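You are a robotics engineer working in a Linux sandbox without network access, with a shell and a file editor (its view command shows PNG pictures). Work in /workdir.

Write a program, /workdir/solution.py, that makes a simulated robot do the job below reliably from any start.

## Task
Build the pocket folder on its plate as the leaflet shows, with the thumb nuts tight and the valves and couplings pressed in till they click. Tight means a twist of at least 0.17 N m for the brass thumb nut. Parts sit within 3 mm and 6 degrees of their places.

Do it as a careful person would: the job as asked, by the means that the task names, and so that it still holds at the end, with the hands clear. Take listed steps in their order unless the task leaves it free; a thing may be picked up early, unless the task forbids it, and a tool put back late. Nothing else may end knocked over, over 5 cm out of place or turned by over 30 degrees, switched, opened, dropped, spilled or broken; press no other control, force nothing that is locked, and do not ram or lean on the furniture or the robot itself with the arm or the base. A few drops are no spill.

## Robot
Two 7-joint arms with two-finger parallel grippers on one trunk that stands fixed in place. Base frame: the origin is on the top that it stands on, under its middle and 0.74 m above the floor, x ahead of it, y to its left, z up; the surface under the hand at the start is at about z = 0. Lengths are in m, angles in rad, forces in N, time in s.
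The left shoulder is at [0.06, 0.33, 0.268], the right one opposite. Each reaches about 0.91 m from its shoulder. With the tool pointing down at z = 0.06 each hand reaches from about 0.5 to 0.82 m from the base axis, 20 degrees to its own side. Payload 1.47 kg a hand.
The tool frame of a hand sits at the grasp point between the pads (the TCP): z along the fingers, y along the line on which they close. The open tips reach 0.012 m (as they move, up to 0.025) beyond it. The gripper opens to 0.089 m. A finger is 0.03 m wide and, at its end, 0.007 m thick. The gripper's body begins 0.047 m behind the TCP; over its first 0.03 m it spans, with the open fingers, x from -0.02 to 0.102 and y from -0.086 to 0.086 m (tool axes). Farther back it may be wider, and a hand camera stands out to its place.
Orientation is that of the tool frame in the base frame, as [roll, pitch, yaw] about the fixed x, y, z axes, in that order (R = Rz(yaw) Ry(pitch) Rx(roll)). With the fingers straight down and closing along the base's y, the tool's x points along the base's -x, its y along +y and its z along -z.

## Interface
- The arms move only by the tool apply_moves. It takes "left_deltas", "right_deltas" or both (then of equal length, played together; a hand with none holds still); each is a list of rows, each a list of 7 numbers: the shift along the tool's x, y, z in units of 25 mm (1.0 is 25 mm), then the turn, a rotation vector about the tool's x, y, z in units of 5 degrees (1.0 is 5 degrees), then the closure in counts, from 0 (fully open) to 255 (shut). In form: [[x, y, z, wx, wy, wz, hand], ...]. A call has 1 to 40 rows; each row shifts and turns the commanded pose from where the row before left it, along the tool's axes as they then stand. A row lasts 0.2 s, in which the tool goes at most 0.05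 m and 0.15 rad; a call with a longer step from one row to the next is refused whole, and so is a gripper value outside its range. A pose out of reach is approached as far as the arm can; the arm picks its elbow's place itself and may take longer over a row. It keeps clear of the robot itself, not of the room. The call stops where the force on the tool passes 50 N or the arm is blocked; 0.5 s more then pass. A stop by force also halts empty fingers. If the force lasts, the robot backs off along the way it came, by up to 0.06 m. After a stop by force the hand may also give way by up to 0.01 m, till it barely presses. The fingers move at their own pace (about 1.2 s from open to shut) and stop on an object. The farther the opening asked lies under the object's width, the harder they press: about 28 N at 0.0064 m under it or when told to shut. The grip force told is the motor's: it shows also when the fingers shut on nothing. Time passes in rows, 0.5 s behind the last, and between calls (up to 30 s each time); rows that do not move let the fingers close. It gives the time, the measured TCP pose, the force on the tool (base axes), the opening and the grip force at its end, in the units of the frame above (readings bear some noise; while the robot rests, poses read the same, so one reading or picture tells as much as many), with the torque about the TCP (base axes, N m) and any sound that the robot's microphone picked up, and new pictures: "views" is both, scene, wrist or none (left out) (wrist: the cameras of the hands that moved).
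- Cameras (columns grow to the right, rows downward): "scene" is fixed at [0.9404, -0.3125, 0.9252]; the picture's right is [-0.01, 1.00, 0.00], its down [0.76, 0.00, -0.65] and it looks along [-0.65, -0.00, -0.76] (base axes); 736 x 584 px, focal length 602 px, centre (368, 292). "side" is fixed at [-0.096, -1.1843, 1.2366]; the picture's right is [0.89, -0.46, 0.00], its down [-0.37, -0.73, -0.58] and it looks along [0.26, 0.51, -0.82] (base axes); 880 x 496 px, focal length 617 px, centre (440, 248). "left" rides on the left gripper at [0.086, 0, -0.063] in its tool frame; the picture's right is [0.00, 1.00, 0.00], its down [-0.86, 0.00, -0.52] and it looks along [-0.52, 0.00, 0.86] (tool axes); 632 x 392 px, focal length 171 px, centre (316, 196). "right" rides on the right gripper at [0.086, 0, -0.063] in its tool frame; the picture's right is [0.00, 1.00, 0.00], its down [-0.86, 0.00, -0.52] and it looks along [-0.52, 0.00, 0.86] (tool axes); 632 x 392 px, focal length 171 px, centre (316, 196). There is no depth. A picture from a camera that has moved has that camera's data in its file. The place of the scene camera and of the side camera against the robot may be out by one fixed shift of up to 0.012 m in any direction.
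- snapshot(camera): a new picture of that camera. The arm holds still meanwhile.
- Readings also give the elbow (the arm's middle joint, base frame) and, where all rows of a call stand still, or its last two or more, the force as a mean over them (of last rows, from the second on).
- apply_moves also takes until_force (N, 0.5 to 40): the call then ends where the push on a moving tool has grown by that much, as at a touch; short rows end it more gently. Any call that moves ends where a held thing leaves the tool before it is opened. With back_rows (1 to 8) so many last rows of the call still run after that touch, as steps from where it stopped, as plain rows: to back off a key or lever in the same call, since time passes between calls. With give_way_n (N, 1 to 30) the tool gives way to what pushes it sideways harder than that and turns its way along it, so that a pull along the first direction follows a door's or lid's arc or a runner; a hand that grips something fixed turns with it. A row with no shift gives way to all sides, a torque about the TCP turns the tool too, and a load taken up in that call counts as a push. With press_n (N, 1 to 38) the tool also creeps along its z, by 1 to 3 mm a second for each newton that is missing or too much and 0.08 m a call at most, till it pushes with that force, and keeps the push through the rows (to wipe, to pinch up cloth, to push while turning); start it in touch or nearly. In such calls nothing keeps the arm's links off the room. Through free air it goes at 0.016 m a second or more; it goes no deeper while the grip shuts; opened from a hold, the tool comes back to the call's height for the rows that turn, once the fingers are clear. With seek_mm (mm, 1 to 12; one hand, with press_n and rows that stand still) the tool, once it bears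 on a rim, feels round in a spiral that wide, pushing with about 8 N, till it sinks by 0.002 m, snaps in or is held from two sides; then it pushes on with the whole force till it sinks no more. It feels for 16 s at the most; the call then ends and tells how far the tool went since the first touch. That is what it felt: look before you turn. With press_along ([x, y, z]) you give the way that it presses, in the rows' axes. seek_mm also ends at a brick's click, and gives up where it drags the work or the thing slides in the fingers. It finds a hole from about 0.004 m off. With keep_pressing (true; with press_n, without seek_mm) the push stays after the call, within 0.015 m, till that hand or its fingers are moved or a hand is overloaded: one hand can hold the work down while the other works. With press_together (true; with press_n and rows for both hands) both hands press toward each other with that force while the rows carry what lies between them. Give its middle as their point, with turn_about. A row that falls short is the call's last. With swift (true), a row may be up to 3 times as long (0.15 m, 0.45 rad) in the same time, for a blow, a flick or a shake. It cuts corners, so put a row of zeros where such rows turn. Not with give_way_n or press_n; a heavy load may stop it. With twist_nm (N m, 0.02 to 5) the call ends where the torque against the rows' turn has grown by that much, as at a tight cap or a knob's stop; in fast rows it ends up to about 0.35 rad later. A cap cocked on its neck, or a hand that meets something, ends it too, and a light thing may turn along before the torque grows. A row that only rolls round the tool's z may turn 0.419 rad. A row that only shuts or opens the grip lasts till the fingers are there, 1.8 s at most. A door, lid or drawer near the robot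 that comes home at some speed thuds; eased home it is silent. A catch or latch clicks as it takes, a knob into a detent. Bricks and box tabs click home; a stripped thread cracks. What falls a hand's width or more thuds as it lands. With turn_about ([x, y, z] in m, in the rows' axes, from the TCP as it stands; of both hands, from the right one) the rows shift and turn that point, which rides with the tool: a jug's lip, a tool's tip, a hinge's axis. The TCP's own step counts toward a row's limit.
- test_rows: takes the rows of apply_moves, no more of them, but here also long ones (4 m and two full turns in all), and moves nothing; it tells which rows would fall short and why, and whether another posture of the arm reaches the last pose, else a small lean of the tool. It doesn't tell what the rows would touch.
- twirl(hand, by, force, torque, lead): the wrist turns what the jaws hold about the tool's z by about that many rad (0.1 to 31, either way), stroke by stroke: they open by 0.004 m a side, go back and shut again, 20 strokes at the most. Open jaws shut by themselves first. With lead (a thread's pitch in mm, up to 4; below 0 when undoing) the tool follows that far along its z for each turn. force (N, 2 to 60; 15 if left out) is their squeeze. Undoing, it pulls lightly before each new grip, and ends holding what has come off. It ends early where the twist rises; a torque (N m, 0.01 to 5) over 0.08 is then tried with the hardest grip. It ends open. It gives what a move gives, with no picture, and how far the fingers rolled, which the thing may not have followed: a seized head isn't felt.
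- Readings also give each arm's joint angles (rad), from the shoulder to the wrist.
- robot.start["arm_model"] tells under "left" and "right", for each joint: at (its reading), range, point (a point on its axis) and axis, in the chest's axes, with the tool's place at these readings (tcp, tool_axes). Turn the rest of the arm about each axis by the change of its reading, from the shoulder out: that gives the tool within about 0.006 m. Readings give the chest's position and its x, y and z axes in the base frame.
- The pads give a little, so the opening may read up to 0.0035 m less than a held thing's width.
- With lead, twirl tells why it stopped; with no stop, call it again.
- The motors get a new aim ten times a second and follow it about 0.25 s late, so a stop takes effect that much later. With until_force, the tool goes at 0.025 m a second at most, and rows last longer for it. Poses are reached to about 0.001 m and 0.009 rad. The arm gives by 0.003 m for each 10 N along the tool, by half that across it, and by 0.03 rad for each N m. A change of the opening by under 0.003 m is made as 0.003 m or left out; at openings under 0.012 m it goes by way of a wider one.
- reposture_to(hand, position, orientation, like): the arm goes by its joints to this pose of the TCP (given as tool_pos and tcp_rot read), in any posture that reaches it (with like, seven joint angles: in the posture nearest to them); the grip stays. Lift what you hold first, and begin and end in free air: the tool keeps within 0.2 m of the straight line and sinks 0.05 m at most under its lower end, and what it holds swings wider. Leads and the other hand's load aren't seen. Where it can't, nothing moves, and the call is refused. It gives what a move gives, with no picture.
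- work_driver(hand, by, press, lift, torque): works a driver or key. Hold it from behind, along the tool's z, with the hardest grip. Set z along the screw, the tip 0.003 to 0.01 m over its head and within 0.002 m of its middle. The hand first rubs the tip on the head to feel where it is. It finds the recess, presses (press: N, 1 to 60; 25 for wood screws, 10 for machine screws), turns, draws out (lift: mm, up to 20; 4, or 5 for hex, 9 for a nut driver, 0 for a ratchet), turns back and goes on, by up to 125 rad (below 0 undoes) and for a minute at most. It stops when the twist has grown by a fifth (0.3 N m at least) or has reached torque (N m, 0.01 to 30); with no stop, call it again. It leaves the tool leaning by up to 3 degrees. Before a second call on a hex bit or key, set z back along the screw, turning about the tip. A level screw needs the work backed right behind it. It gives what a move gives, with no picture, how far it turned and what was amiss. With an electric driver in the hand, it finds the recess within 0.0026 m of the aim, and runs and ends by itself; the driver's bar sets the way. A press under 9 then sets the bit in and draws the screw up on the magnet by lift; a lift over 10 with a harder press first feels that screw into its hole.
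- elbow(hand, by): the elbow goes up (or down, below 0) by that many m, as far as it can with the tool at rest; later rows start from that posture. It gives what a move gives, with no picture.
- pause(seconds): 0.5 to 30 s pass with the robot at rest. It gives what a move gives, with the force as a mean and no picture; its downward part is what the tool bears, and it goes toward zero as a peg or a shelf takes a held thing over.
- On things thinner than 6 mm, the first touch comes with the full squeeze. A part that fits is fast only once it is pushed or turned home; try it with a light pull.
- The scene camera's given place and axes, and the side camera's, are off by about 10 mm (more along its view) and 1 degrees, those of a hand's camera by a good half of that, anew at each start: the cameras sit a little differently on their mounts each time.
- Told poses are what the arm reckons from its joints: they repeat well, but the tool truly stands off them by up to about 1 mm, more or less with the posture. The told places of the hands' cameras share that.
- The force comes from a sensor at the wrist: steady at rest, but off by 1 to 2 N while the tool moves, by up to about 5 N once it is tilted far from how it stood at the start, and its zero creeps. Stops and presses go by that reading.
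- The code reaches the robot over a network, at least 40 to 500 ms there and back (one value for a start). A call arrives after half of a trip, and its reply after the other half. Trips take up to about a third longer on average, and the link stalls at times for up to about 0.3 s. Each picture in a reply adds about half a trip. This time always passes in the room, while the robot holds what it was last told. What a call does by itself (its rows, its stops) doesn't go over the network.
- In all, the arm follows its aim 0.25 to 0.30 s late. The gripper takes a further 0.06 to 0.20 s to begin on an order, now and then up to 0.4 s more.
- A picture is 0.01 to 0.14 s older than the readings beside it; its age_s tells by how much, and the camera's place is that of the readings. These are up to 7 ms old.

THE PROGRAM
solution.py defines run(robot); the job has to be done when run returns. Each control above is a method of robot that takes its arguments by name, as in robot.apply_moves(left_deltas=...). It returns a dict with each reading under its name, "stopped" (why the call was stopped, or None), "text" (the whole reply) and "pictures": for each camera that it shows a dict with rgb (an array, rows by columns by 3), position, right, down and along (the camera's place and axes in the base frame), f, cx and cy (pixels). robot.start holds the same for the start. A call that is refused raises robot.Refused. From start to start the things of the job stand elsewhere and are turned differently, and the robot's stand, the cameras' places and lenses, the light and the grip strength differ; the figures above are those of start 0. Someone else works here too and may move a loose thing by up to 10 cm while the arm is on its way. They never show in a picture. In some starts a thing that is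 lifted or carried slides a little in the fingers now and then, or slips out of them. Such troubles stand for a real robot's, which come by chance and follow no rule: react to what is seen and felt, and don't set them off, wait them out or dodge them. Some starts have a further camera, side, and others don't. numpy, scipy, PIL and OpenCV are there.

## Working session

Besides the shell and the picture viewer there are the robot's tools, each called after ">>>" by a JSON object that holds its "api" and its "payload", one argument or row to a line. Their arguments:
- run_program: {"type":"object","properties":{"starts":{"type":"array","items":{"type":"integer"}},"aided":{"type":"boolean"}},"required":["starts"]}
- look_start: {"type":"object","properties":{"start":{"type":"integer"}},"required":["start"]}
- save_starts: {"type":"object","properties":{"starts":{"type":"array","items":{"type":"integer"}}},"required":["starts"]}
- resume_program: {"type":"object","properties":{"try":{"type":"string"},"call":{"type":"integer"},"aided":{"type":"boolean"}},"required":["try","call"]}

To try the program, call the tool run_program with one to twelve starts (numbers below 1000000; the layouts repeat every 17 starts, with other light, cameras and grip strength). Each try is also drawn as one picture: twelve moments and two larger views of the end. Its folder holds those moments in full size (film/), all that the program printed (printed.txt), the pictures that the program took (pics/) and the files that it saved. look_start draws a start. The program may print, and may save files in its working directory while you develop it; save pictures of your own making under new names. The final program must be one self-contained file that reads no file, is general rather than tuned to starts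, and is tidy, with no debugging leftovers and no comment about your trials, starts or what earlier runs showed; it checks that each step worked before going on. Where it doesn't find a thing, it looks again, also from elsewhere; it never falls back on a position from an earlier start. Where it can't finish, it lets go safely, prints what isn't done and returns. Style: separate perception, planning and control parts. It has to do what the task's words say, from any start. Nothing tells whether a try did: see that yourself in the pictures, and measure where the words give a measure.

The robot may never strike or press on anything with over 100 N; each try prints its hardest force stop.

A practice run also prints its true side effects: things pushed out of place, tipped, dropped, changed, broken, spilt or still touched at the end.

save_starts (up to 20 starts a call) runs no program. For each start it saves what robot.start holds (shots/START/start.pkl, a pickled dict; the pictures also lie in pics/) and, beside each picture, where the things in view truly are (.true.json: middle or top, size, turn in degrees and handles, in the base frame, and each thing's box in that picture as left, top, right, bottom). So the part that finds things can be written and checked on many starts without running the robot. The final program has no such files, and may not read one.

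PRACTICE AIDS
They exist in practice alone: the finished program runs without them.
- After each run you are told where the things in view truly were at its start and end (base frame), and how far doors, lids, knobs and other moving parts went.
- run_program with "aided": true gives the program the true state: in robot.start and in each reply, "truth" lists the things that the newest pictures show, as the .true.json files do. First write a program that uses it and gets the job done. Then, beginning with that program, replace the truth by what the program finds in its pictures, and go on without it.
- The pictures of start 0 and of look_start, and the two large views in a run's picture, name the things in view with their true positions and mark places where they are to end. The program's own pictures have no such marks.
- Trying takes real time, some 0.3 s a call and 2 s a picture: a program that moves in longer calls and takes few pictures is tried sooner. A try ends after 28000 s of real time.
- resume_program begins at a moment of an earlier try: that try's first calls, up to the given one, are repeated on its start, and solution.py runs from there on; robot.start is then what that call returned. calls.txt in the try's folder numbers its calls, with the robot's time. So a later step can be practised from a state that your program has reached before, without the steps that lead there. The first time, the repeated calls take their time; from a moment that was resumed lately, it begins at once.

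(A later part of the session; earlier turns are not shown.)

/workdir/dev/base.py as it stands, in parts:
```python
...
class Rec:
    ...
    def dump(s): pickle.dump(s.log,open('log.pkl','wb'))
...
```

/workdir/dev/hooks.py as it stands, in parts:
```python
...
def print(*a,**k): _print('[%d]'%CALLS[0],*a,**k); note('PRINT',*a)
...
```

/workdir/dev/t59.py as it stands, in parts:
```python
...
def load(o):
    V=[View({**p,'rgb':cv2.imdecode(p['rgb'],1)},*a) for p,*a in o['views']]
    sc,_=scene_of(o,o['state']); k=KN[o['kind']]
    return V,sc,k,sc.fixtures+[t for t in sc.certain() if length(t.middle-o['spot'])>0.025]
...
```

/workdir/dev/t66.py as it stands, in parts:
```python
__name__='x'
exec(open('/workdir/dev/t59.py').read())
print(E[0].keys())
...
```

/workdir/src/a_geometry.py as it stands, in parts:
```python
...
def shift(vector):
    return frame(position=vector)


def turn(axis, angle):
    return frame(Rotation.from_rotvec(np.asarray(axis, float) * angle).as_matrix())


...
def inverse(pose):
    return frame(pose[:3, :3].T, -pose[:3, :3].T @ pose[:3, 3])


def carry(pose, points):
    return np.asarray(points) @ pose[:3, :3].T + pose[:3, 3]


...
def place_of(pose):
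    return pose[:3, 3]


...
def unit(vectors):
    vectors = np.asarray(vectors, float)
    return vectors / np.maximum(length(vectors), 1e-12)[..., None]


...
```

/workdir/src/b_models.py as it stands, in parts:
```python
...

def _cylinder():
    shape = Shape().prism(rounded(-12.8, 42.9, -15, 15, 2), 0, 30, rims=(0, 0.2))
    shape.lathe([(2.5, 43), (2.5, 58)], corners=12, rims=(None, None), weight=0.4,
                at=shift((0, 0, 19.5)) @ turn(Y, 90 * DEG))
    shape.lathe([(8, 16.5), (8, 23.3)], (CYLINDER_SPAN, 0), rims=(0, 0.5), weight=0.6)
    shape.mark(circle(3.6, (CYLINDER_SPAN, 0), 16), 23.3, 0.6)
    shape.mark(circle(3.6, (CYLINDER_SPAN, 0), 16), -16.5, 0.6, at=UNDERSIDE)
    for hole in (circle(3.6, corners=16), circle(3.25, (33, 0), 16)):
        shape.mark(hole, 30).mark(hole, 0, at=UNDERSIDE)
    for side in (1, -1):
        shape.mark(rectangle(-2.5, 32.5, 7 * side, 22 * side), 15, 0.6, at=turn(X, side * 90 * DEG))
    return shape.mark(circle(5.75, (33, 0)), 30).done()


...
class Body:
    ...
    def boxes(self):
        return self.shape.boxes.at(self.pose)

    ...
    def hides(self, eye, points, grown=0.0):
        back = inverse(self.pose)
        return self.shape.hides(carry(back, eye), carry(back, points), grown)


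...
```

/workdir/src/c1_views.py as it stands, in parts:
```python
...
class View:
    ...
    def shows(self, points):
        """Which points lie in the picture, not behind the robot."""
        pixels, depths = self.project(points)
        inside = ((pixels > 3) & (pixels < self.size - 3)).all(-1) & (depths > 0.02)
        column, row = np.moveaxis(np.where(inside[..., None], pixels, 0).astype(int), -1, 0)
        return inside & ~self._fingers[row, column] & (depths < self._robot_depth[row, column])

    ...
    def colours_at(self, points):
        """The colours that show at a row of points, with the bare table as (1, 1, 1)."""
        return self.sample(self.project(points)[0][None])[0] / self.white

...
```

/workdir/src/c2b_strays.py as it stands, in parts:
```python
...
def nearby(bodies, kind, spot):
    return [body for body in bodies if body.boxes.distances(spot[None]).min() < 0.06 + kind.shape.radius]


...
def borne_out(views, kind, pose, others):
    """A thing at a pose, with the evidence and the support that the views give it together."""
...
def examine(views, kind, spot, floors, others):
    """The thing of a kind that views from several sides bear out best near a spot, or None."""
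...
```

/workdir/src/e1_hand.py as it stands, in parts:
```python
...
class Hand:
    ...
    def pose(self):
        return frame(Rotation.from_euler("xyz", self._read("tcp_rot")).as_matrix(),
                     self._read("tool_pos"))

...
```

View /tmp/m.png

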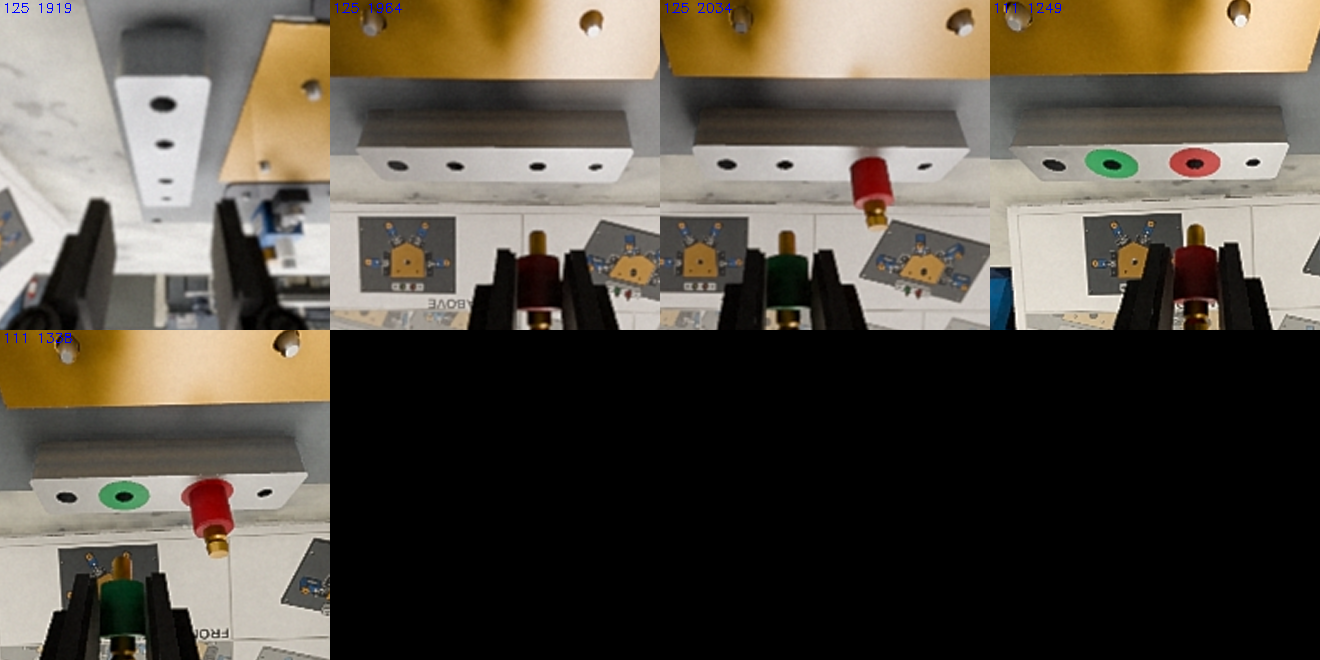

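```bash
cd /workdir; cat src/c2_things.py src/c2b_strays.py
```

```text
# For each tone: its strength in a colour, the size of its patches, and the least that counts.
TONES = {
    "blue": (lambda r, g, b: (b - r) / (r + g + b + 0.3), 34 * MM, 0.1),
    "red": (lambda r, g, b: (r - g - np.abs(g - b)) / (r + g + b + 0.3), 18 * MM, 0.05),
    "green": (lambda r, g, b: (g - np.maximum(r, b)) / (r + g + b + 0.3), 18 * MM, 0.04),
    "wood": (lambda r, g, b: np.minimum((r - b) / (r + g + b + 0.3), 0.1), 90 * MM, 0.04),
    "dark": (lambda r, g, b: -np.log(np.maximum(r, np.maximum(g, b)) + 0.2), 28 * MM, 0.2),
    "brass": (lambda r, g, b: (np.minimum(r, g) - b) / (r + g + b + 0.3), 24 * MM, 0.04),
    "light": (lambda r, g, b: np.log((r + g + b) / 3 + 0.1), 13 * MM, 0.035),
}


def patches(colours, known, grid, tone, explained=False):
    """The middles of the patches of a tone in a picture from above, the strongest first."""
    strength, size, least = TONES[tone]
    cells = size / grid.cell
    image = cv2.GaussianBlur(strength(*np.moveaxis(colours, 2, 0)).astype(np.float32), None, 0.7)
    image[~known] = strength(1.0, 1.0, 1.0)
    image = cv2.morphologyEx(image, cv2.MORPH_TOPHAT, np.ones((int(cells) * 2 + 1,) * 2))
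    image = cv2.GaussianBlur(image * (known > explained), None, cells / 3.2)
    peaks = (image == ndimage.maximum_filter(image, int(cells / 2) * 2 + 1)) & (image > least) & known
    return grid.points[peaks][np.argsort(-image[peaks])].astype(float)


def search_steps(view, kind, spot, reach):
    """The coarseness at which to search for a thing at a spot, and the shifts to be tried."""
    pixel = view.pixel_size(spot)
    level = int(np.clip(np.log2(kind.shape.radius / pixel / 12), 0, 2))
    step = pixel * 2 ** level
    count = np.ceil(reach / step)
    return lattice(*[np.arange(-count, count + 1) * step] * 2), level


def yaws_of(kind, down, step=7.5 * DEG):
    return [0.0] if kind.is_round and abs(down[2]) > 0.99 else np.arange(0, 2 * np.pi, step)


def guesses(view, kind, spot, down, floor=0.0, slack=7 * MM):
    """The likeliest poses of a thing whose anchor shows at a spot, with one of its directions down."""
    shifts, level = search_steps(view, kind, spot, max(slack, 0.65 * length(kind.core - kind.anchor).max()))
    rest = kind.resting(down)
    height = floor + carry(rest, kind.anchor)[2]
    x, y, _ = spot + (view.eye - spot) * (height - spot[2]) / (view.eye[2] - spot[2])
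    poses = [planar(x, y, yaw, floor) @ rest for yaw in yaws_of(kind, down)]
    scores = search(view, kind.shape, poses, shifts, level)
    best = scores.max(1)
    tops = np.flatnonzero((best == ndimage.maximum_filter1d(best, 7, mode="wrap"))
                          & (best > max(0.27, 0.75 * best.max())))
    return [shift(shifts[scores[i].argmax()]) @ poses[i] for i in tops[np.argsort(-best[tops])][:3]]


def is_bare(colours):
    """Which of these colours may be the table's."""
    return (colours.min(-1) > 0.6) & (colours.min(-1) > 0.85 * colours.max(-1))


def stands_out(view, thing, tone, others):
    """Whether a thing's core has the tone and what lies round it has not."""
    outward = np.c_[circle(1, corners=16), np.zeros(16)]
    corners = carry(thing.pose, thing.shape.corners)
    drop = (view.eye[2] - corners[:, 2].min() - MM) / (view.eye[2] - corners[:, 2:])
    shadow = view.eye + (corners - view.eye) * drop
    ring = shadow[(outward @ shadow.T).argmax(1)] + 5 * MM * outward
    along = np.r_[0, np.cumsum(length(np.roll(ring, -1, 0) - ring))]
    ring = np.column_stack([np.interp(np.arange(32) / 32 * along[-1], along[:-1], column,
                                      period=along[-1]) for column in ring.T])
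    ring = ring[view.shows(ring)]
    for other in others:
        ring = ring[~other.hides(view.eye, ring)]
    core = carry(thing.pose, thing.kind.core)
    core = core[view.shows(core)]
    if len(ring) < 8 or len(core) < 4:
        return False
    around, inside = view.colours_at(ring), view.colours_at(core)
    strength, _, least = TONES[tone]
    own = np.percentile(strength(*inside.T), 30)
    return (own > max(np.median(strength(*around.T)), strength(0.8, 0.8, 0.8)) + 0.7 * least
            and own > np.percentile(strength(*around.T), 85) and is_bare(around).mean() > 0.5)


def lying_play(kind, pose):
    """How a thing may be off on the table; a round one that stands has no turn to be found."""
    return ON_TABLE * (1, 1, 1, 1, 1, 1e-3 if kind.is_round and abs(pose[2, 2]) > 0.9 else 1)


def end_over_end(plug, pose):
    """The pose of a plug whose body is in the same place, with the stem at its other end."""
    return pose @ shift((0, 0, 2 * plug.anchor[2])) @ turn(X, np.pi)


CLEAR_GROOVE = 0.7


def groove(view, coupling, pose):
    """How much more a coupling's neck shows a groove than its stem, as a logarithm; 0 if one is hidden.

    Along the smooth stem the brightness changes evenly.
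    """
    eye = carry(inverse(pose), view.eye)
    angles = heading(eye) + np.linspace(-65, 65, 9)[:, None] * DEG
    steps = np.linspace(3.5, 10, 14) * MM
    trend = np.vander(steps / MM, 2)
    unevenness = []
    for heights in (coupling.shoulder + steps, -steps):
        lines = np.stack(np.broadcast_arrays(4 * MM * np.cos(angles), 4 * MM * np.sin(angles), heights), -1)
        hidden = coupling.shape.hides(eye, lines.reshape(-1, 3) * (1.25, 1.25, 1)).reshape(len(lines), -1)
        lines = carry(pose, lines)
        lines = lines[(view.shows(lines) & ~hidden).all(1)]
        if len(lines) < 4:
            return 0.0
        grey = view.sample(view.project(lines)[0], method=cv2.INTER_CUBIC).mean(2) / view.white.mean()
        brightness = np.log(grey.clip(0) + 0.1)
        unevenness.append(np.std(brightness - brightness @ trend @ np.linalg.pinv(trend)) + 1e-3)
    return np.log(unevenness[0] / unevenness[1])


def right_way_round(view, plug, pose, others):
    """A plug's pose or its reverse.  A valve is judged by the edges that only one of the two shows."""
    def merit(pose, rival):
        outline = Outline(view, plug.shape, pose, others)
        if plug in COUPLINGS:
            return outline.evidence() + 0.1 * groove(view, plug, pose)
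        beyond = view.eye + 1.5 * (carry(pose, outline.local) - view.eye)
        own = ~Body(plug.shape, rival).hides(view.eye, beyond, view.pixel_size(place_of(pose)) / 2)
        weights = outline.weights[own]
        return np.sqrt(outline.snap(1).contrasts[own]) @ weights / (weights.sum() + 1e-9)

    reverse = fit([view], plug.shape, end_over_end(plug, pose), others=others)
    return pose if merit(pose, reverse) >= merit(reverse, pose) else reverse


def tells_ends_apart(view, plug, pose):
    """Whether a view shows a plug from the side with both its ends, and a coupling's groove."""
    ends = carry(pose, np.outer([-plug.entry, plug.shoulder + plug.entry], Z))
    return (abs(unit(view.eye - ends.mean(0)) @ pose[:3, 2]) < 0.55 and view.shows(ends).all()
            and (plug not in COUPLINGS or groove(view, plug, pose) > CLEAR_GROOVE))


# For the things that look much alike from both ends: the tone of a ring on top that tells
# the ends apart, points on that ring, and the half turn that swaps the ends.
RINGS = {MANIFOLD: ("red", MANIFOLD.core, turn(Z, np.pi)),
         CYLINDER: ("brass", _ring(4.6, 33, 30) * MM, planar(32 * MM, 0, np.pi))}


def by_its_marks(views, kind, pose):
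    """The same pose, or its reverse where only that has the groove or the coloured ring in place."""
    if kind in COUPLINGS and sum(groove(view, kind, pose) for view in views) < -CLEAR_GROOVE:
        return end_over_end(kind, pose)
    views = [view for view in views if unit(view.eye - place_of(pose)) @ pose[:3, 2] > 0.5]
    if kind not in RINGS or not views:
        return pose
    tone, ring, half_turn = RINGS[kind]
    right, reversed_ = (np.mean([TONES[tone][0](*view.colours_at(carry(each, ring)).T) for view in views])
                        for each in (pose, pose @ half_turn))
    return fit(views, kind.shape, pose @ half_turn, ON_TABLE) if reversed_ > right + 0.05 else pose


def recognise(view, kind, poses, tones, others):
    """The thing that shows at one of the poses, or None."""
    if not poses:
        return None
    evidence, pose = best_fit(view, kind.shape, poses, freedom=lying_play(kind, poses[0]),
                              others=others)
    if kind in PLUGS and evidence > kind.chance:
        pose = right_way_round(view, kind, pose, others)
    outline = Outline(view, kind.shape, pose, others)
    thing = Thing(kind, pose, evidence, view.pixel_size(carry(pose, kind.anchor)),
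                  outline.weights.sum() * (evidence - kind.chance))
    if kind in PLUGS and not tells_ends_apart(view, kind, pose):
        thing.inspected = False
    if evidence > kind.chance and outline.share > 0.55 \
            and any(stands_out(view, thing, tone, others) for tone in tones):
        return thing
    return None


def covers(eye, body, thing):
    """Whether a body takes the place of a thing's core, as seen from the eye."""
    return body.hides(eye, carry(thing.pose, thing.kind.core)).sum() >= 2


def detect(view, fixtures, low=TableGrid.LOW, high=TableGrid.HIGH):
    """The loose things that a view shows within a rectangle of the table."""
    grid = TableGrid(2 * MM, 10 * MM, low, high)
    colours, known = view.from_above(grid)
    table = cv2.blur((is_bare(colours) & known).astype(np.float32), (75, 75)) \
        > 0.3 * cv2.blur(known.astype(np.float32), (75, 75))
    found = []
    for tone in TONES:
        spots = patches(colours, known & table, grid, tone)
        spots = spots[(view.pixel_size(spots) < 3.2 * MM) & (view.slant(spots) < 58 * DEG)]
        others = fixtures + [thing for thing in found if thing.evidence > thing.kind.chance + 0.12]
        for body in others:
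            spots = spots[~body.hides(view.eye, spots - 3 * MM * Z, 1.5 * MM)]
        for spot, kind in itertools.product(spots[:10], KINDS):
            if tone in kind.tones:
                thing = recognise(view, kind, guesses(view, kind, spot, kind.down), [tone], others)
                found += [thing] if thing else []
    kept = []
    for thing in sorted(found, key=lambda thing: -thing.support):
        if not any(covers(view.eye, body, thing) for body in kept + fixtures) \
                and not any(covers(view.eye, thing, other) for other in kept):
            kept.append(thing)
    return kept


def measure_in_hand(view, held):
    """The pose of a held thing in the tool's frame; it may have slid or swung between the pads.

    A picture doesn't tell how far off a small round thing is, so that may only slide along its axis.
    """
    small = held.kind.is_round
    axes = shift(carry(held.pose, held.kind.centre) * small) @ turn(Y, np.arctan2(*held.pose[[0, 2], 2]))

    def refined(start, along, swing):
        freedom = np.array([0.1 if small else along, 0.2, along, 0.2, swing, 0.4]) * (MM, MM, MM, DEG, DEG, DEG)
        pose = fit([view], held.shape, view.tool @ start, freedom, view.tool @ axes)
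        swung = length(np.cross(pose[:3, 2], (view.tool @ held.pose)[:3, 2]))
        return Outline(view, held.shape, pose).evidence() - 0.4 * swung * small, inverse(view.tool) @ pose

    slips = [(0, 0, 0), (0, 4, 0), (0, -4, 0), (0, 8, 0), (0, 0, 12), (0, 0, -12), (4, 0, 0), (-4, 0, 0)]
    starts = [axes @ shift((x * MM, 0, z * MM)) @ turn(Y, swing * DEG) @ inverse(axes) @ held.pose
              for x, z, swing in slips if not (x and small)]
    if held.kind is VALVE:
        starts.append(end_over_end(held.kind, held.pose))
    evidence, pose = refined(held.pose, 0.4, 0.5)
    best, slid = max((refined(start, 3, 8) for start in starts), key=lambda pair: pair[0])
    if best > evidence + 0.06:
        evidence, pose = best, slid
    if held.kind in COUPLINGS and groove(view, held.kind, view.tool @ pose) < -CLEAR_GROOVE:
        pose = end_over_end(held.kind, pose)
    return evidence, pose


def measure_seated(view, body, others):
    """The pose of a body that sits on its pins, where it has a little play."""
    play = np.array([0.7 * MM, 0.7 * MM, 0.1 * MM, 0.05 * DEG, 0.05 * DEG, 0.7 * DEG])
    return fit([view], body.shape, body.pose, play, others=others, reaches=(2.5, 1.5))


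def stands_at(view, thing, others, rivals):
    """Whether a view bears out a thing's pose, and not one of the rival poses much better."""
    evidences = [Outline(view, thing.shape, measure_seated(view, Body(thing.shape, pose), others),
                         others).evidence() for pose in [thing.pose] + rivals]
    return evidences[0] > max(0.7 * thing.kind.chance, max(evidences) - 0.06)


ANYHOW = np.array([10 * MM, 10 * MM, 6 * MM, 12 * DEG, 12 * DEG, 20 * DEG])


def slabs_of(floors):
    """The flat main bodies of the things on which a part may come to lie."""
    return Boxes.joined([floor.boxes[:1] for floor in floors])


def floor_at(floors, point):
    """The height of the slab or the table under a point."""
    slabs = slabs_of(floors)
    levels = point * (1, 1, 0) + slabs.poses[:, :3, 3] * Z
    return slabs.tops()[slabs.distances(levels).diagonal() == 0].max(initial=0)


def nearby(bodies, kind, spot):
    return [body for body in bodies if body.boxes.distances(spot[None]).min() < 0.06 + kind.shape.radius]


def stray_spots(view, kind, floors, others):
    """Where a view shows something that has a kind's tone or size and is none of the others."""
    grid = TableGrid(2 * MM, 20 * MM)
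    colours, known = view.from_above(grid)
    hulls = [carry(body.pose, hull) for body in others for hull in body.shape.hulls[body in floors:]]
    explained = view.covered(hulls, grid.points)
    ground = is_bare(colours) \
        | view.covered([carry(floor.pose, floor.shape.hulls[0]) for floor in floors], grid.points)
    known &= cv2.blur((ground & known).astype(np.float32), (75, 75)) \
        > 0.3 * cv2.blur(known.astype(np.float32), (75, 75))
    spots = [patches(colours, known, grid, tone, explained) for tone in kind.tones]
    if kind is MANIFOLD:
        spots.append(outline_spots(view, kind, grid.points[::2, ::2][(known > explained)[::2, ::2]]))
    return np.vstack([each[(view.pixel_size(each) < 2.2 * MM) & (view.slant(each) < 56 * DEG)][:10]
                      for each in spots])


def outline_spots(view, kind, points, count=4):
    """The points round which the edges of a long box show best; its colour tells nothing."""
    points = points[(view.pixel_size(points) < 2.2 * MM) & (view.slant(points) < 56 * DEG)].astype(float)
    poses = [planar(0, 0, yaw, -0.015) @ turn(X, 90 * DEG) @ shift((0, 15 * MM, -11 * MM))
             for yaw in np.arange(0, 180, 6) * DEG]
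    scores = np.full(len(points), -1.0)
    cells = np.round(points[:, :2] / 0.12) @ (1, 100)
    for cell in np.unique(cells):
        middle = points[cells == cell].mean(0)
        scores[cells == cell] = search(view, kind.shape, shift(middle) @ poses,
                                       points[cells == cell] - middle, 2).max(0)
    spots = []
    while len(spots) < count and scores.max(initial=0) > 0.27:
        spots.append(points[scores.argmax()])
        scores[length(points - spots[-1]) < kind.shape.radius] = -1
    return np.reshape(spots, (-1, 3))


def strays(view, kind, floors, others):
    """Rough guesses, the best first, at things of a kind that may lie anyhow and anywhere."""
    found = []
    for spot, down in itertools.product(stray_spots(view, kind, floors, others), kind.likely_faces):
        near = nearby(others, kind, spot)
        for pose in guesses(view, kind, spot, down, floor_at(floors, spot), 0.45 * kind.shape.radius)[:2]:
            pose = fit([view], kind.shape, pose, ANYHOW)
            outline = Outline(view, kind.shape, pose, near)
            evidence = (outline.evidence() + outline.weakest_half()) / 2
            if evidence > 0.7 * kind.chance and outline.share > 0.3:
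                found.append(Thing(kind, pose, evidence))
    kept = []
    for thing in sorted(found, key=lambda thing: -thing.evidence):
        if all(length(thing.middle - other.middle) > 0.6 * kind.shape.radius for other in kept):
            kept.append(thing)
    return kept


def coloured_share(views, kind, pose, others):
    """How much of the rim of a thing's main body shows in the thing's tone."""
    corners = kind.shape.hulls[kind.shape.boxes.halves.prod(1).argmax()]
    rim = carry(pose, corners + 2 * MM * unit(corners.mean(0) - corners))
    strength, _, least = TONES[kind.tones[0]]
    coloured = []
    for view in views:
        hidden = np.any([~view.shows(rim)] + [other.hides(view.eye, rim) for other in others], 0)
        coloured.extend(strength(*view.colours_at(rim)[~hidden].T) > max(least, 0.06))
    return np.mean(coloured or 0)


def borne_out(views, kind, pose, others):
    """A thing at a pose, with the evidence and the support that the views give it together."""
    outlines = [Outline(view, kind.shape, pose, others) for view in views]
    weights = np.array([outline.weights.sum() + 1e-6 for outline in outlines])
    evidence = np.average([outline.evidence() for outline in outlines], weights=weights)
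    if kind in (CYLINDER, NUT, *COUPLINGS):
        evidence += 0.4 * (coloured_share(views, kind, pose, others) - 0.58)
    return Thing(kind, pose, evidence, min(view.pixel_size(place_of(pose)) for view in views),
                 weights.sum() * (evidence - 0.7 * kind.chance))


def is_sunk(shape, pose, floors, depth):
    """Whether a shape would reach so deep into the table or a slab."""
    corners, slabs = carry(pose, shape.corners) + depth * Z, slabs_of(floors)
    cores = Boxes(slabs.poses, slabs.halves - (depth, depth, 0))
    return corners[:, 2].min() < 0 or cores.distances(corners).min() == 0


def meeting_point(eyes, points):
    """The point nearest to the lines from the eyes through the points, or else near the points."""
    across = [np.eye(3) - 0.99 * np.outer(ray, ray) for ray in unit(np.subtract(points, eyes))]
    return np.linalg.solve(sum(across), sum(a @ point for a, point in zip(across, points)))


def free_guesses(views, kind, spot):
    """Poses of a thing near a spot that is turned in any way, the likeliest first."""
    centred = shift(-kind.shape.middle)
    turnings = np.array([turn(Z, yaw) @ turn_onto(down, -Z) for down in kind.slants()
                         for yaw in yaws_of(kind, down, 10 * DEG)])
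    scores, places = 0, []
    for view in views:
        shifts, level = search_steps(view, kind, spot, 8 * MM + 0.25 * kind.shape.radius)
        found = search(view, kind.shape, shift(spot) @ turnings @ centred, shifts, level)
        scores = scores + found.max(1)
        places.append(spot + shifts[found.argmax(1)])
    while scores.max() > 0:
        best = scores.argmax()
        yield shift(meeting_point([view.eye for view in views], [each[best] for each in places])) \
            @ turnings[best] @ centred
        scores[(turnings * turnings[best]).sum((1, 2)) > 2 + 2 * np.cos(16 * DEG)] = -np.inf


def settled(thing, floors):
    """A thing's pose if it lay flat on its lowest face, and on a slab or the table."""
    face = max(thing.kind.faces, key=lambda face: face @ thing.down)
    pose = shift(thing.middle) @ turn_onto(thing.pose[:3, :3] @ face, -Z) @ shift(-thing.middle) @ thing.pose
    return raised(pose, floor_at(floors, thing.middle) - Body(thing.shape, pose).floor)


def unspun(kind, pose):
    """The same pose of a round thing, spun about its axis till its x points down."""
    return pose @ turn(Z, heading(-pose[2, :2])) if kind.is_round else pose


def examine(views, kind, spot, floors, others):
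    """The thing of a kind that views from several sides bear out best near a spot, or None."""
    def refined(pose, freedom=ANYHOW, reaches=(4, 2.5, 1.5), near=nearby(others, kind, spot)):
        return borne_out(views, kind, unspun(kind, fit(views, kind.shape, pose, freedom, reaches=reaches,
                                                       others=near)), near)

    def best(things):
        return sorted((thing for thing in things if not is_sunk(kind.shape, thing.pose, floors, 4 * MM)
                       and (kind not in PLUGS or solids.distances(thing.middle[None]).min() > 2 * MM)),
                      key=lambda thing: -thing.support)

    solids = Boxes.joined([body.boxes for body in others])
    poses = (pose for pose in free_guesses(views, kind, spot) if not is_sunk(kind.shape, pose, floors, 8 * MM))
    rough = best(refined(pose, reaches=(6, 3), near=()) for pose in itertools.islice(poses, 24))
    if kind is NUT and rough:
        x, y, _ = rough[0].middle
        rolled = (planar(x, y, yaw, floor_at(floors, rough[0].middle)) @ kind.resting(X)
                  for yaw in np.arange(0, 360, 20) * DEG)
        rough = best(rough + [refined(pose, reaches=(6, 3), near=()) for pose in rolled])
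    poses = [thing.pose for thing in rough[:5]]
    centre = shift(kind.anchor * Z if kind in PLUGS else kind.shape.middle)
    poses += [pose @ centre @ turn(axis, np.pi) @ inverse(centre) for pose in poses[:1] for axis in (X, Y, Z)]
    for thing in best(map(refined, poses))[:1]:
        flat = settled(thing, floors)
        flat = refined(flat, lying_play(kind, flat))
        if flat.support > 0.9 * thing.support:
            thing = flat
        elif thing.floor > floor_at(floors, thing.middle) + 2 * MM:
            thing.evidence -= 0.05
        thing.pose = by_its_marks(views, kind, thing.pose)
        return thing
    return None
```

```bash
cd /workdir; cat dev/t58.py dev/t59.py; grep -n "def \|^class " src/c1_views.py; sed -n 1,110p src/c1_views.py
```

```text
# collects the examinations of all runs
exec(open('/workdir/dev/rl.py').read())
import re
out=[]
for d in sorted(glob.glob('/workdir/runs/0*')):
    if not os.path.exists(d+'/log.pkl') or not os.path.exists(d+'/log.txt') or int(d.split('/')[-1][:3])<41: continue
    lines=open(d+'/log.txt').read().split('\n'); ex=[]; call=0; kind=None; first=None
    for l in lines:
        w=l.split()
        if w and w[0].isdigit():
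            call=int(w[0])
            if 'snap' in l and '_examine' in l and first is None: first=call
        if l.startswith('PRINT') or '# _plan' in l:
            for n in KN:
                if (' '+n) in l: kind=n
        m=re.search(r'_examine guess \[(.*?)\] ev ([\d.]+) -> ev ([\d.]+) \[(.*?)\] down \[(.*?)\] floor (\S+)',l)
        if m and first: ex.append((first,call,kind,np.array(m[1].split(),float),float(m[2]),float(m[3])))
        if '# _examine' in l: first=None
    ex=[e for e in ex if e[5]>0.3]
    if not ex: continue
    try: L=pickle.load(open(d+'/log.pkl','rb'))
    except Exception: continue
    for a,b,kind,spot,e0,e1 in ex:
        R=[r for r in L['views'] if a<=r['call']<=b]
        if R and all(r['picture']['rgb'].ndim<3 for r in R): out.append(dict(run=d[-12:].lstrip('/'),call=b,kind=kind,spot=spot,e0=e0,e1=e1,views=[(r['picture'],r['tool'],r['opening'],r['balls'],L['end']['corr'][r['side']]) for r in R],state=R[-1]['state'],start={k:v for k,v in L['start'].items() if k!='pictures'}))
pickle.dump(out,open('/workdir/data/exams.pkl','wb')); print(len(out),[(n,sum(o['kind']==n for o in out)) for n in KN])
exec(open('/workdir/dev/rl.py').read())
E=pickle.load(open('/workdir/data/exams.pkl','rb'))
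def load(o):
    V=[View({**p,'rgb':cv2.imdecode(p['rgb'],1)},*a) for p,*a in o['views']]
    sc,_=scene_of(o,o['state']); k=KN[o['kind']]
    return V,sc,k,sc.fixtures+[t for t in sc.certain() if length(t.middle-o['spot'])>0.025]
def tile(v,k,T,size=150):
    c=carry(T,k.shape.middle); p=v.project(c)[0]; s=size/(3.2*k.shape.radius/v.pixel_size(c)); M=np.array([[s,0,size/2-s*(p[0]-0.5)],[0,s,size/2-s*(p[1]-0.5)]])
    im=cv2.warpAffine(v.colours,M,(size,size),flags=cv2.INTER_CUBIC).clip(0,255).astype(np.uint8)
    for q in Outline(v,k.shape,T).pixels: cv2.circle(im,tuple(map(int,np.round(M@np.r_[q-0.5,1]))),1,(255,0,0),-1)
    return im
def sheet(ims,n=9):
    while len(ims)%n: ims.append(ims[0]*0)
    cv2.imwrite('/tmp/m.png',np.vstack([np.hstack(ims[j:j+n]) for j in range(0,len(ims),n)])[...,::-1])
if __name__=='__main__':
    ims=[]
    for i,o in enumerate(E):
        if not eval(sys.argv[1]): continue
        V,sc,k,others=load(o); t=examine(V,k,o['spot'],sc.floors,others)
        print(i,o['run'][-12:],o['call'],k.name,'was %.2f'%o['e1'],t and 'ev %.2f %s floor %.1f'%(t.evidence,np.round(t.down,2),t.floor/MM))
        if t:
            T=[tile(v,k,t.pose) for v in V]; T+=[T[0]*0]*(3-len(T)); cv2.putText(T[0],'%d %.2f'%(i,t.evidence),(2,12),0,0.45,(0,0,255),1); ims+=T
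    sheet(ims)
7:class TableGrid:
12:    def __init__(self, cell, height, low=LOW, high=HIGH):
18:def camera_pose(picture):
23:class View:
26:    def __init__(self, picture, tool, opening, robot_balls, correction):
35:    def correct(self, correction):
48:    def _depth_of(self, balls, step=4):
58:    def project(self, points):
63:    def shows(self, points):
70:    def pixel_size(self, points):
74:    def slant(self, points):
77:    def sample(self, pixels, image=None, method=cv2.INTER_LINEAR):
82:    def colours_at(self, points):
86:    def covered(self, hulls, points):
96:    def from_above(self, grid):
103:    def white(self):
109:    def edge_field(self, level):
125:class Outline:
128:    def __init__(self, view, shape, pose, others=()):
148:    def evidence(self, part=slice(None)):
156:    def weakest_half(self):
163:    def snap(self, reach):
188:    def equations(self, pose, about, spread):
205:def doubled(normals):
210:def fit(views, shape, pose, freedom=ON_TABLE, axes=None, reaches=(4, 2.5, 1.5), others=()):
229:def calibrate(views, plate, plate_is_known=False):
253:def best_fit(view, shape, poses, **options):
260:def find_plate(view):
286:def search(view, shape, poses, shifts, level):
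307:def lattice(xs, ys):
311:def refine_leaflet(views, pose):
316:def find_leaflet(views, plate):


# =============================================================================
# Perception
# =============================================================================

class TableGrid:
    """Square cells that cover the table round the robot; rows run along x."""

    LOW, HIGH = np.array([-0.36, -1.08]), np.array([0.88, 1.08])

    def __init__(self, cell, height, low=LOW, high=HIGH):
        self.cell = cell
        xs, ys = (np.arange(a, b, cell, dtype=np.float32) for a, b in zip(low, high))
        self.points = np.stack(np.meshgrid(xs, ys, np.float32(height), indexing="ij"), -1)[:, :, 0]


def camera_pose(picture):
    u, _, vt = np.linalg.svd(np.column_stack([picture[k] for k in ("right", "down", "along")]))
    return frame(u @ vt, picture["position"])


class View:
    """A hand camera's picture, with the camera's pose and what the robot covers in it."""

    def __init__(self, picture, tool, opening, robot_balls, correction):
        self.colours = picture["rgb"].astype(np.float32)
        self.size = np.array(self.colours.shape[1::-1])
        self.focal, self.centre = picture["f"], np.array([picture["cx"], picture["cy"]])
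        self.told, self.tool, self.opening = camera_pose(picture), tool, opening
        self._robot_depth = self._depth_of(robot_balls)
        self._fields = {}
        self.correct(correction)

    def correct(self, correction):
        """Sets how the camera truly sits against its told pose."""
        self.pose = self.told @ correction
        self.eye = place_of(self.pose)
        self._fingers = np.zeros(self.size[::-1], np.uint8)
        lattice = np.array(list(itertools.product(np.linspace(-1, 1, 5), repeat=3)))
        boxes = gripper(self.opening).boxes[:VISIBLE_BOXES].at(self.tool)
        for pose, half in zip(boxes.poses, boxes.halves):
            pixels, depths = self.project(carry(pose, lattice * half))
            hull = cv2.convexHull(np.round(pixels[depths > 0.01]).astype(np.int32))
            cv2.fillConvexPoly(self._fingers, hull, 1)
        self._fingers = cv2.dilate(self._fingers, np.ones((3, 3))) > 0

    def _depth_of(self, balls, step=4):
        columns, rows = np.meshgrid(*(np.arange(step / 2, n + step, step) for n in self.size))
        rays = np.dstack([(np.dstack([columns, rows]) - self.centre) / self.focal,
                          np.ones_like(rows)]).astype(np.float32)
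        centres = carry(inverse(self.told), balls[:, :3]).astype(np.float32)
        along = unit(rays).astype(np.float32) @ centres.T
        met = (along > 0) & (length(centres) ** 2 - along ** 2 < (balls[:, 3] + 0.008) ** 2)
        depth = np.where(met, along, 9).min(2) / length(rays)
        return np.kron(depth, np.ones((step, step)))

    def project(self, points):
        local = carry(inverse(self.pose), points)
        depths = np.maximum(local[..., 2], 1e-3)
        return self.centre + self.focal * local[..., :2] / depths[..., None], depths

    def shows(self, points):
        """Which points lie in the picture, not behind the robot."""
        pixels, depths = self.project(points)
        inside = ((pixels > 3) & (pixels < self.size - 3)).all(-1) & (depths > 0.02)
        column, row = np.moveaxis(np.where(inside[..., None], pixels, 0).astype(int), -1, 0)
        return inside & ~self._fingers[row, column] & (depths < self._robot_depth[row, column])

    def pixel_size(self, points):
        """The width of a pixel at the points."""
        return self.project(points)[1] / self.focal

    def slant(self, points):
        return np.arccos(unit(self.eye - points)[..., 2])

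    def sample(self, pixels, image=None, method=cv2.INTER_LINEAR):
        return cv2.remap(self.colours if image is None else image,
                         np.clip(pixels - 0.5, -9, 9999).astype(np.float32), None, method,
                         borderMode=cv2.BORDER_REPLICATE)

    def colours_at(self, points):
        """The colours that show at a row of points, with the bare table as (1, 1, 1)."""
        return self.sample(self.project(points)[0][None])[0] / self.white

    def covered(self, hulls, points):
        """Which points lie in the picture where one of these convex sets of corners shows."""
        mask = np.zeros(self.size[::-1], np.uint8)
        for hull in hulls:
            pixels, depths = self.project(hull)
            if depths.min() > 0.01:
                cv2.fillConvexPoly(mask, cv2.convexHull(np.round(pixels - 0.5).astype(np.int32)), 1)
        mask = cv2.dilate(mask, np.ones((3, 3)))
        return self.sample(self.project(points)[0], mask, cv2.INTER_NEAREST) > 0

    def from_above(self, grid):
        """The colours on a grid, with the bare table as (1, 1, 1), and where they are known."""
        known = self.shows(grid.points)
        colours = self.sample(self.project(grid.points)[0])
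        return colours / self.white, known

    def white(self):
        """The colour of the bare table."""
        pixels = self.colours[::3, ::3].reshape(-1, 3)
        light = pixels[pixels.min(1) > 0.75 * np.percentile(pixels.min(1), 92)]
        return np.median(light, 0)

    def edge_field(self, level):
        """Per pixel how clearly an edge runs there, as a vector at twice its normal's angle."""
```

```bash
cd /workdir; cat src/c3_scene.py; sed -n 125,162p src/c1_views.py; grep -n "by_its_marks\|RINGS" src/*.py
```

```text
class Scene:
    """What is known of the table: the fixtures, the loose parts and the fitted ones."""

    SURE = 6
    HALF_TABLE = (0.42, 0.68)

    def __init__(self, feet):
        self.feet = [Body(FOOT, planar(x, y, 0)) for x, y, _ in feet]
        self.feet.append(Body(MAST_FOOT, np.eye(4)))
        self.plate = self.leaflet = None
        self.loose, self.fitted, self.suspects = [], [], []
        self.ground = [place_of(foot.pose)[:2] for foot in self.feet]
        self.grid = TableGrid(0.04, 0.007)
        self.unseen = np.ones(self.grid.points.shape[:2], bool)

    @property
    def fixtures(self):
        return self.feet + [body for body in (self.plate, self.leaflet) if body] + self.fitted

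    @property
    def floors(self):
        """What a fallen part may lie on; a fitted part counts once no loose one can be taken for it."""
        sought = [kind.tones for kind in KINDS if self.wanted(kind)]
        return [self.plate] + self.sure(RACK) + [
            thing for thing in self.fitted
            if thing.kind in (TEMPLATE, MANIFOLD) or not (thing.kind.is_round or thing.kind.tones in sought)]

    def bodies(self, but=None):
        return [body for body in self.fixtures + self.loose if body is not but]

    def obstacles(self, but=None):
        room = [Body(SURROUNDINGS, self.plate.pose)] if self.plate else []
        return Boxes.joined([body.boxes for body in self.bodies(but) + self.suspects + room])

    def wanted(self, kind):
        return kind.count - sum(thing.kind is kind for thing in self.fitted)

    def at_hand(self, kind):
        """The loose things of a kind that are best borne out, no more than there can be."""
        things = [thing for thing in self.loose if thing.kind is kind]
        return sorted(things, key=lambda thing: -thing.support)[:self.wanted(kind)]

    def is_sure(self, thing):
        """Whether a thing is borne out well; a plug must have been seen from close by."""
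        if thing.kind in PLUGS:
            return thing.inspected and thing.support > 5 * self.SURE
        return thing.support > self.SURE

    def sure(self, kind):
        return [thing for thing in self.at_hand(kind) if self.is_sure(thing)]

    def certain(self):
        return [thing for kind in KINDS for thing in self.at_hand(kind) if thing.support > self.SURE]

    def forget(self, thing):
        self.loose = [other for other in self.loose if other is not thing]

    def adopt(self, thing):
        """Takes in a thing that is known for certain, in place of what seemed to lie there."""
        core = lambda body: carry(body.pose, body.kind.core)
        self.loose = [other for other in self.loose if thing.boxes.distances(core(other)).min() > 0
                      and other.boxes.distances(core(thing)).min() > 0] + [thing]
        thing.inspected, thing.support = True, max(thing.support, 10 * self.SURE)

    def observe(self, view, around=None, reach=0.16):
        """Brings the loose things up to date with a view, or with its part round a point."""
        low, high = (TableGrid.LOW, TableGrid.HIGH) if around is None \
            else (around[:2] - reach, around[:2] + reach)
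        amiss = [thing for thing in self.loose if not thing.lies_as_usual]
        found = detect(view, self.fixtures + amiss, low, high)
        for old in list(self.loose):
            if old in amiss or not ((old.middle[:2] > low).all() and (old.middle[:2] < high).all()):
                continue
            new = next((new for new in found if new.kind is old.kind
                        and length(new.anchor - old.anchor) < 15 * MM), None)
            if new:
                found.remove(new)
                self._merge(old, new)
            else:
                self._check(view, old)
        for new in found:
            rivals = [old for old in self.loose
                      if covers(view.eye, old, new) or covers(view.eye, new, old)]
            if all(new.support > old.support for old in rivals):
                self.loose = [old for old in self.loose if old not in rivals] + [new]
        solid = Boxes.joined([thing.boxes for thing in self.loose if thing.support > 10 * self.SURE])
        self.loose = [thing for thing in self.loose if thing.support > 5 * self.SURE
                      or thing.boxes.gaps(solid, MM).min() > -MM]
        self.ground += [thing.middle[:2] for thing in self.loose if thing.support > 3 * self.SURE]
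        if around is None:
            self._note_seen(view)

    def confirm(self, view, thing):
        """Measures a thing anew in a close view; tells whether it shows where it should."""
        self.observe(view, thing.middle)
        if thing not in self.loose:
            return False
        evidence, pose = best_fit(view, thing.shape, [thing.pose], others=self.bodies(but=thing),
                                  freedom=lying_play(thing.kind, thing.pose))
        if evidence < thing.kind.chance * (1 if thing.lies_as_usual else 0.75):
            self.forget(thing)
            return False
        thing.pose = by_its_marks([view], thing.kind, pose)
        thing.pixel = min(thing.pixel, view.pixel_size(thing.middle))
        return True

    @staticmethod
    def _merge(old, new):
        moved = length(new.anchor - old.anchor) > 3 * new.pixel + 2 * MM
        sharper = new.pixel < 1.2 * old.pixel if new.inspected == old.inspected else new.inspected
        if sharper or (moved and new.support > 2 * Scene.SURE):
            old.pose, old.evidence, old.pixel = new.pose, new.evidence, new.pixel
            old.inspected = new.inspected or (old.inspected and not moved)
        old.support += new.support

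    def _check(self, view, old):
        """Looks whether a thing is still there, and forgets it if it plainly isn't."""
        others = self.bodies(but=old)
        outline = Outline(view, old.shape, old.pose, others)
        pixel = view.pixel_size(old.middle)
        if outline.share < 0.7 or pixel > max(1.6 * MM, old.pixel) \
                or view.slant(old.middle) > 52 * DEG:
            return
        new = recognise(view, old.kind, [old.pose], old.kind.tones, others)
        if new:
            self._merge(old, new)
        elif outline.evidence() < 0.4 * old.kind.chance and pixel < max(1.2 * old.pixel, 1.25 * MM) \
                or pixel < 0.6 * old.pixel:
            self.loose.remove(old)
        else:
            old.support = old.support / 2 - 2
            if old.support < 0:
                self.loose.remove(old)

    def is_open_table(self, point):
        """Whether a point lies within the arms' reach and clear of the robot's own feet."""
        gaps = Boxes.joined([foot.boxes for foot in self.feet]).distances(point[None])
        return gaps.min() > 0.015 and min(length(point - foot.middle) for foot in self.feet) < 0.72

    def forget_seen(self):
        self.unseen[:] = True

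    def _note_seen(self, view):
        points = self.grid.points.reshape(-1, 3).astype(float)
        seen = view.shows(points) & (view.pixel_size(points) < 1.8 * MM) \
            & (view.slant(points) < 52 * DEG)
        for body in self.feet + [self.leaflet]:
            seen &= ~body.hides(view.eye, points)
        self.unseen &= ~seen.reshape(self.unseen.shape)

    def next_spot(self, centre, radius, side_sign):
        """Where most of the table round a centre is still unseen, or None."""
        points = self.grid.points
        away = length(points[..., :2] - centre[:2])
        behind = carry(inverse(self.leaflet.pose), points)
        on_table = (np.abs(carry(inverse(self.plate.pose), points))[..., :2] < self.HALF_TABLE).all(-1)
        likely = on_table * np.exp(-(away / radius) ** 2) \
            * ((behind[..., 0] < 0) | (np.abs(behind[..., 1]) > 0.22))
        gain = ndimage.gaussian_filter(likely * self.unseen, 2.5, mode="constant") * self.unseen
        if gain.max() < 0.02:
            return None
        gain[points[..., 1] * side_sign < -0.1] *= 0.3
        spot = points.reshape(-1, 3)[gain.argmax()].astype(float)
        self.unseen &= length(points - spot) > 0.09
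        return spot

    def free_spots(self, but=None):
        """Places on the table with the free room round each."""
        points = self.grid.points.reshape(-1, 3).astype(float)
        ground = np.vstack(self.ground + [carry(self.plate.pose, PLATE.corners)[:, :2]])
        points = points[Delaunay(ground).find_simplex(points[:, :2]) >= 0]
        return points * (1, 1, 0), self.obstacles(but).distances(points).min(0)
class Outline:
    """The edge points of a shape that a view should show, and where they fall in it."""

    def __init__(self, view, shape, pose, others=()):
        self.view = view
        eye = carry(inverse(pose), view.eye)
        weights = shape.facing(eye)[0]
        index = np.flatnonzero(weights)
        index = index[~shape.hides(eye, shape.points[index])]
        whole = weights[index].sum()
        index = index[view.shows(carry(pose, shape.points[index]))]
        for other in others:
            index = index[~other.hides(view.eye, carry(pose, shape.points[index]))]
        self.share = weights[index].sum() / whole
        self.local, self.painted = shape.points[index], shape.painted[index]
        points = carry(pose, self.local)
        self.pixels = view.project(points)[0]
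        runs = view.project(points + 0.1 * MM * shape.tangents[index] @ pose[:3, :3].T)[0] \
            - self.pixels
        self.normals = unit(runs)[:, ::-1] * (1, -1)
        self.weights = weights[index] * np.minimum(length(runs) * 10 * shape.spacing, 3)
        self.contrasts = np.zeros(len(points))

    def evidence(self, part=slice(None)):
        """How well the picture bears the edges out, from about 0 (not at all) to 1."""
        pixels, weights = self.pixels[part], self.weights[part]
        if not len(pixels):
            return 0.0
        field = self.view.sample(pixels[None], self.view.edge_field(0))[0]
        return (field * doubled(self.normals[part])).sum(1) @ weights / weights.sum()

    def weakest_half(self):
        """The evidence for the half of the edges that is borne out least."""
        if len(self.pixels) < 8:
            return 0.0
        across = ((self.pixels - self.pixels.mean(0)) * self.normals).sum(1, keepdims=True) * self.normals
        return min(self.evidence(across @ way > 0) for way in circle(1, corners=8))

src/c2_things.py:143:RINGS = {MANIFOLD: ("red", MANIFOLD.core, turn(Z, np.pi)),
src/c2_things.py:147:def by_its_marks(views, kind, pose):
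src/c2_things.py:152:    if kind not in RINGS or not views:
src/c2_things.py:154:    tone, ring, half_turn = RINGS[kind]
src/c2b_strays.py:170:        thing.pose = by_its_marks(views, kind, thing.pose)
src/c3_scene.py:105:        thing.pose = by_its_marks([view], thing.kind, pose)
```

```bash
cd /workdir; cat > dev/t60.py <<'E'
# ring contrasts of all look-alike poses in the examinations
import sys; sys.argv=sys.argv[:1]+['False']; __name__='x'
exec(open('/workdir/dev/t59.py').read())
E=E+pickle.load(open('/workdir/data/exams_old.pkl','rb'))
def alikes(kind,pose):
    c=shift(place_of(kind.shape.boxes.poses[0]))
    return [pose@c@turn(X,a*DEG)@turn(Z,b*DEG)@inverse(c) for a in range(0,360,90 if kind is CYLINDER else 180) for b in (0,180)]
def ringc(views,kind,pose,others):
    tone,ring,half=RINGS[kind]; out=[]
    for v in views:
        if unit(v.eye-carry(pose,ring.mean(0)))@pose[:3,2]<0.4: continue
        P=np.vstack([carry(pose,ring),carry(pose@half,ring)])
        hid=np.any([~v.shows(P)]+[o.hides(v.eye,P) for o in others],0)
        if hid.any(): continue
        s=TONES[tone][0](*v.colours_at(P).T); out.append(s[:6].mean()-s[6:].mean())
    return np.mean(out) if out else np.nan
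res=[]
for i,o in enumerate(E):
    if o['kind'] not in ('cylinder','manifold') or o['e1']<0.45: continue
    V,sc,k,others=load(o); t=examine(V,k,o['spot'],sc.floors,others)
    if not t: continue
    near=nearby(others,k,o['spot']); row=[]
    for p in alikes(k,t.pose):
        p=fit(V,k.shape,p,ANYHOW,others=near); b=borne_out(V,k,p,near); row.append('%.2f/%5.2f'%(b.evidence,ringc(V,k,p,near)))
    print(i,o['run'][:3],o['run'][9:],k.name[:3],np.round(t.down).astype(int),' '.join(row).replace('0.','.').replace('  nan','-'))
    res.append((i,t.pose))
pickle.dump(res,open('/tmp/t60.pkl','wb'))
E
OMP_NUM_THREADS=1 timeout 570 python dev/t60.py
```

```text
19 041 114 cyl [ 0  0 -1] .90/ .23 .68/-.23 .57/- .53/- .80/- .71/- .57/-.01 .53/-.03
20 041 114 cyl [ 0  0 -1] .93/ .28 .66/-.27 .58/- .53/-.02 .84/- .70/- .61/- .56/-
38 042 119 cyl [ 0  0 -1] .95/ .31 .67/-.27 .55/-.02 .50/-.07 .84/- .72/- .59/- .54/-
39 042 119 cyl [ 0  0 -1] .90/ .27 .64/-.25 .52/-.04 .51/-.09 .77/- .67/- .52/- .51/-
58 042 119 man [ 0  0 -1] .90/- .90/- .85/- .85/-
62 042 120 cyl [ 0 -1  0] .75/- .84/- .57/- .63/- .73/ .04 .75/-.05 .53/-.01 .56/-.04
63 042 120 cyl [0 1 0] .85/- .74/- .58/-.06 .54/-.01 .76/- .73/- .68/- .58/-
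64 042 120 cyl [ 0 -1  0] .81/ .35 .72/-.28 .63/- .61/- .75/- .73/- .59/-.00 .57/-.04
65 042 120 cyl [ 0  0 -1] .90/ .28 .68/-.27 .56/- .57/- .81/- .73/- .61/- .59/-
66 042 120 cyl [ 0  0 -1] .96/ .39 .72/-.32 .60/ .00 .60/-.02 .87/- .75/- .65/- .60/-
74 042 120 man [ 0 -1  0] .68/ .48 .67/-.48 .62/- .60/-
75 042 120 man [1 0 0] .67/ .62 .67/-.62 .66/- .66/-
80 042 121 cyl [0 1 0] .79/ .24 .65/-.23 .47/-.04 .47/-.02 .66/ .06 .66/-.04 .53/- .51/-
81 042 121 cyl [ 0  0 -1] .89/ .27 .64/-.25 .56/- .51/- .82/- .68/- .57/- .52/-
82 042 121 cyl [ 0 -1  0] .76/ .39 .61/-.35 .54/- .51/- .65/- .63/- .51/-.10 .47/ .03
83 042 121 cyl [ 0 -1  0] .77/- .69/- .62/- .59/- .69/-.00 .70/-.00 .52/-.00 .54/-.06
102 042 122 cyl [0 1 0] .76/- .76/- .57/-.04 .59/-.02 .74/- .85/- .62/- .63/-
103 042 122 cyl [0 1 0] .81/ .34 .67/- .47/-.01 .47/-.04 .66/- .65/- .53/- .48/-
104 042 122 cyl [ 0  0 -1] .91/ .35 .66/-.34 .60/- .54/- .81/- .69/- .57/ .00 .54/-.03
118 042 123 cyl [ 0  0 -1] .71/ .00 .90/-.00 .54/- .54/- .75/- .95/- .57/- .61/-
119 042 123 cyl [ 0  0 -1] .94/ .31 .66/-.32 .61/- .54/- .81/- .71/- .60/- .52/-
161 042 124 man [ 0  0 -1] .83/ .72 .83/-.72 .73/- .72/-
164 042 125 cyl [0 0 1] .94/- .74/- .57/- .56/- .83/ .08 .68/-.06 .58/- .57/-
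165 042 125 cyl [-1  0  0] .73/- .80/- .64/- .77/- .69/ .02 .79/- .65/- .77/-
166 042 125 cyl [ 0  0 -1] .79/ .16 .59/-.19 .45/- .50/- .68/- .63/- .47/- .49/-
175 042 125 man [ 0  0 -1] .69/-.00 .68/ .00 .92/- .90/-
217 037 97 cyl [ 0  0 -1] .94/ .36 .65/-.32 .59/- .53/- .84/- .69/- .62/- .56/-
222 037 98 man [ 0  0 -1] .87/ .58 .86/-.58 .79/- .78/-
240 040 104 cyl [0 0 1] .50/- .62/- .80/- .60/- .50/- .19/- .85/- .51/-
241 040 104 cyl [ 0  0 -1] .82/- .54/- .66/- .68/- .86/- .64/- .66/- .65/-
242 040 104 cyl [ 0  0 -1] .82/- .55/- .65/- .68/- .87/- .59/- .66/- .66/-
243 040 104 cyl [ 0  0 -1] .82/- .53/- .65/- .68/- .86/- .59/- .66/- .65/-
245 040 107 cyl [0 1 0] .76/ .30 .73/-.26 .51/-.06 .58/-.02 .68/- .74/- .56/- .61/-
246 040 107 cyl [-1  0  0] .76/- .83/- .61/- .76/- .68/- .80/- .64/- .75/-
247 040 107 cyl [ 0  0 -1] .87/ .25 .62/-.24 .53/- .49/- .78/- .66/- .56/- .51/-
```

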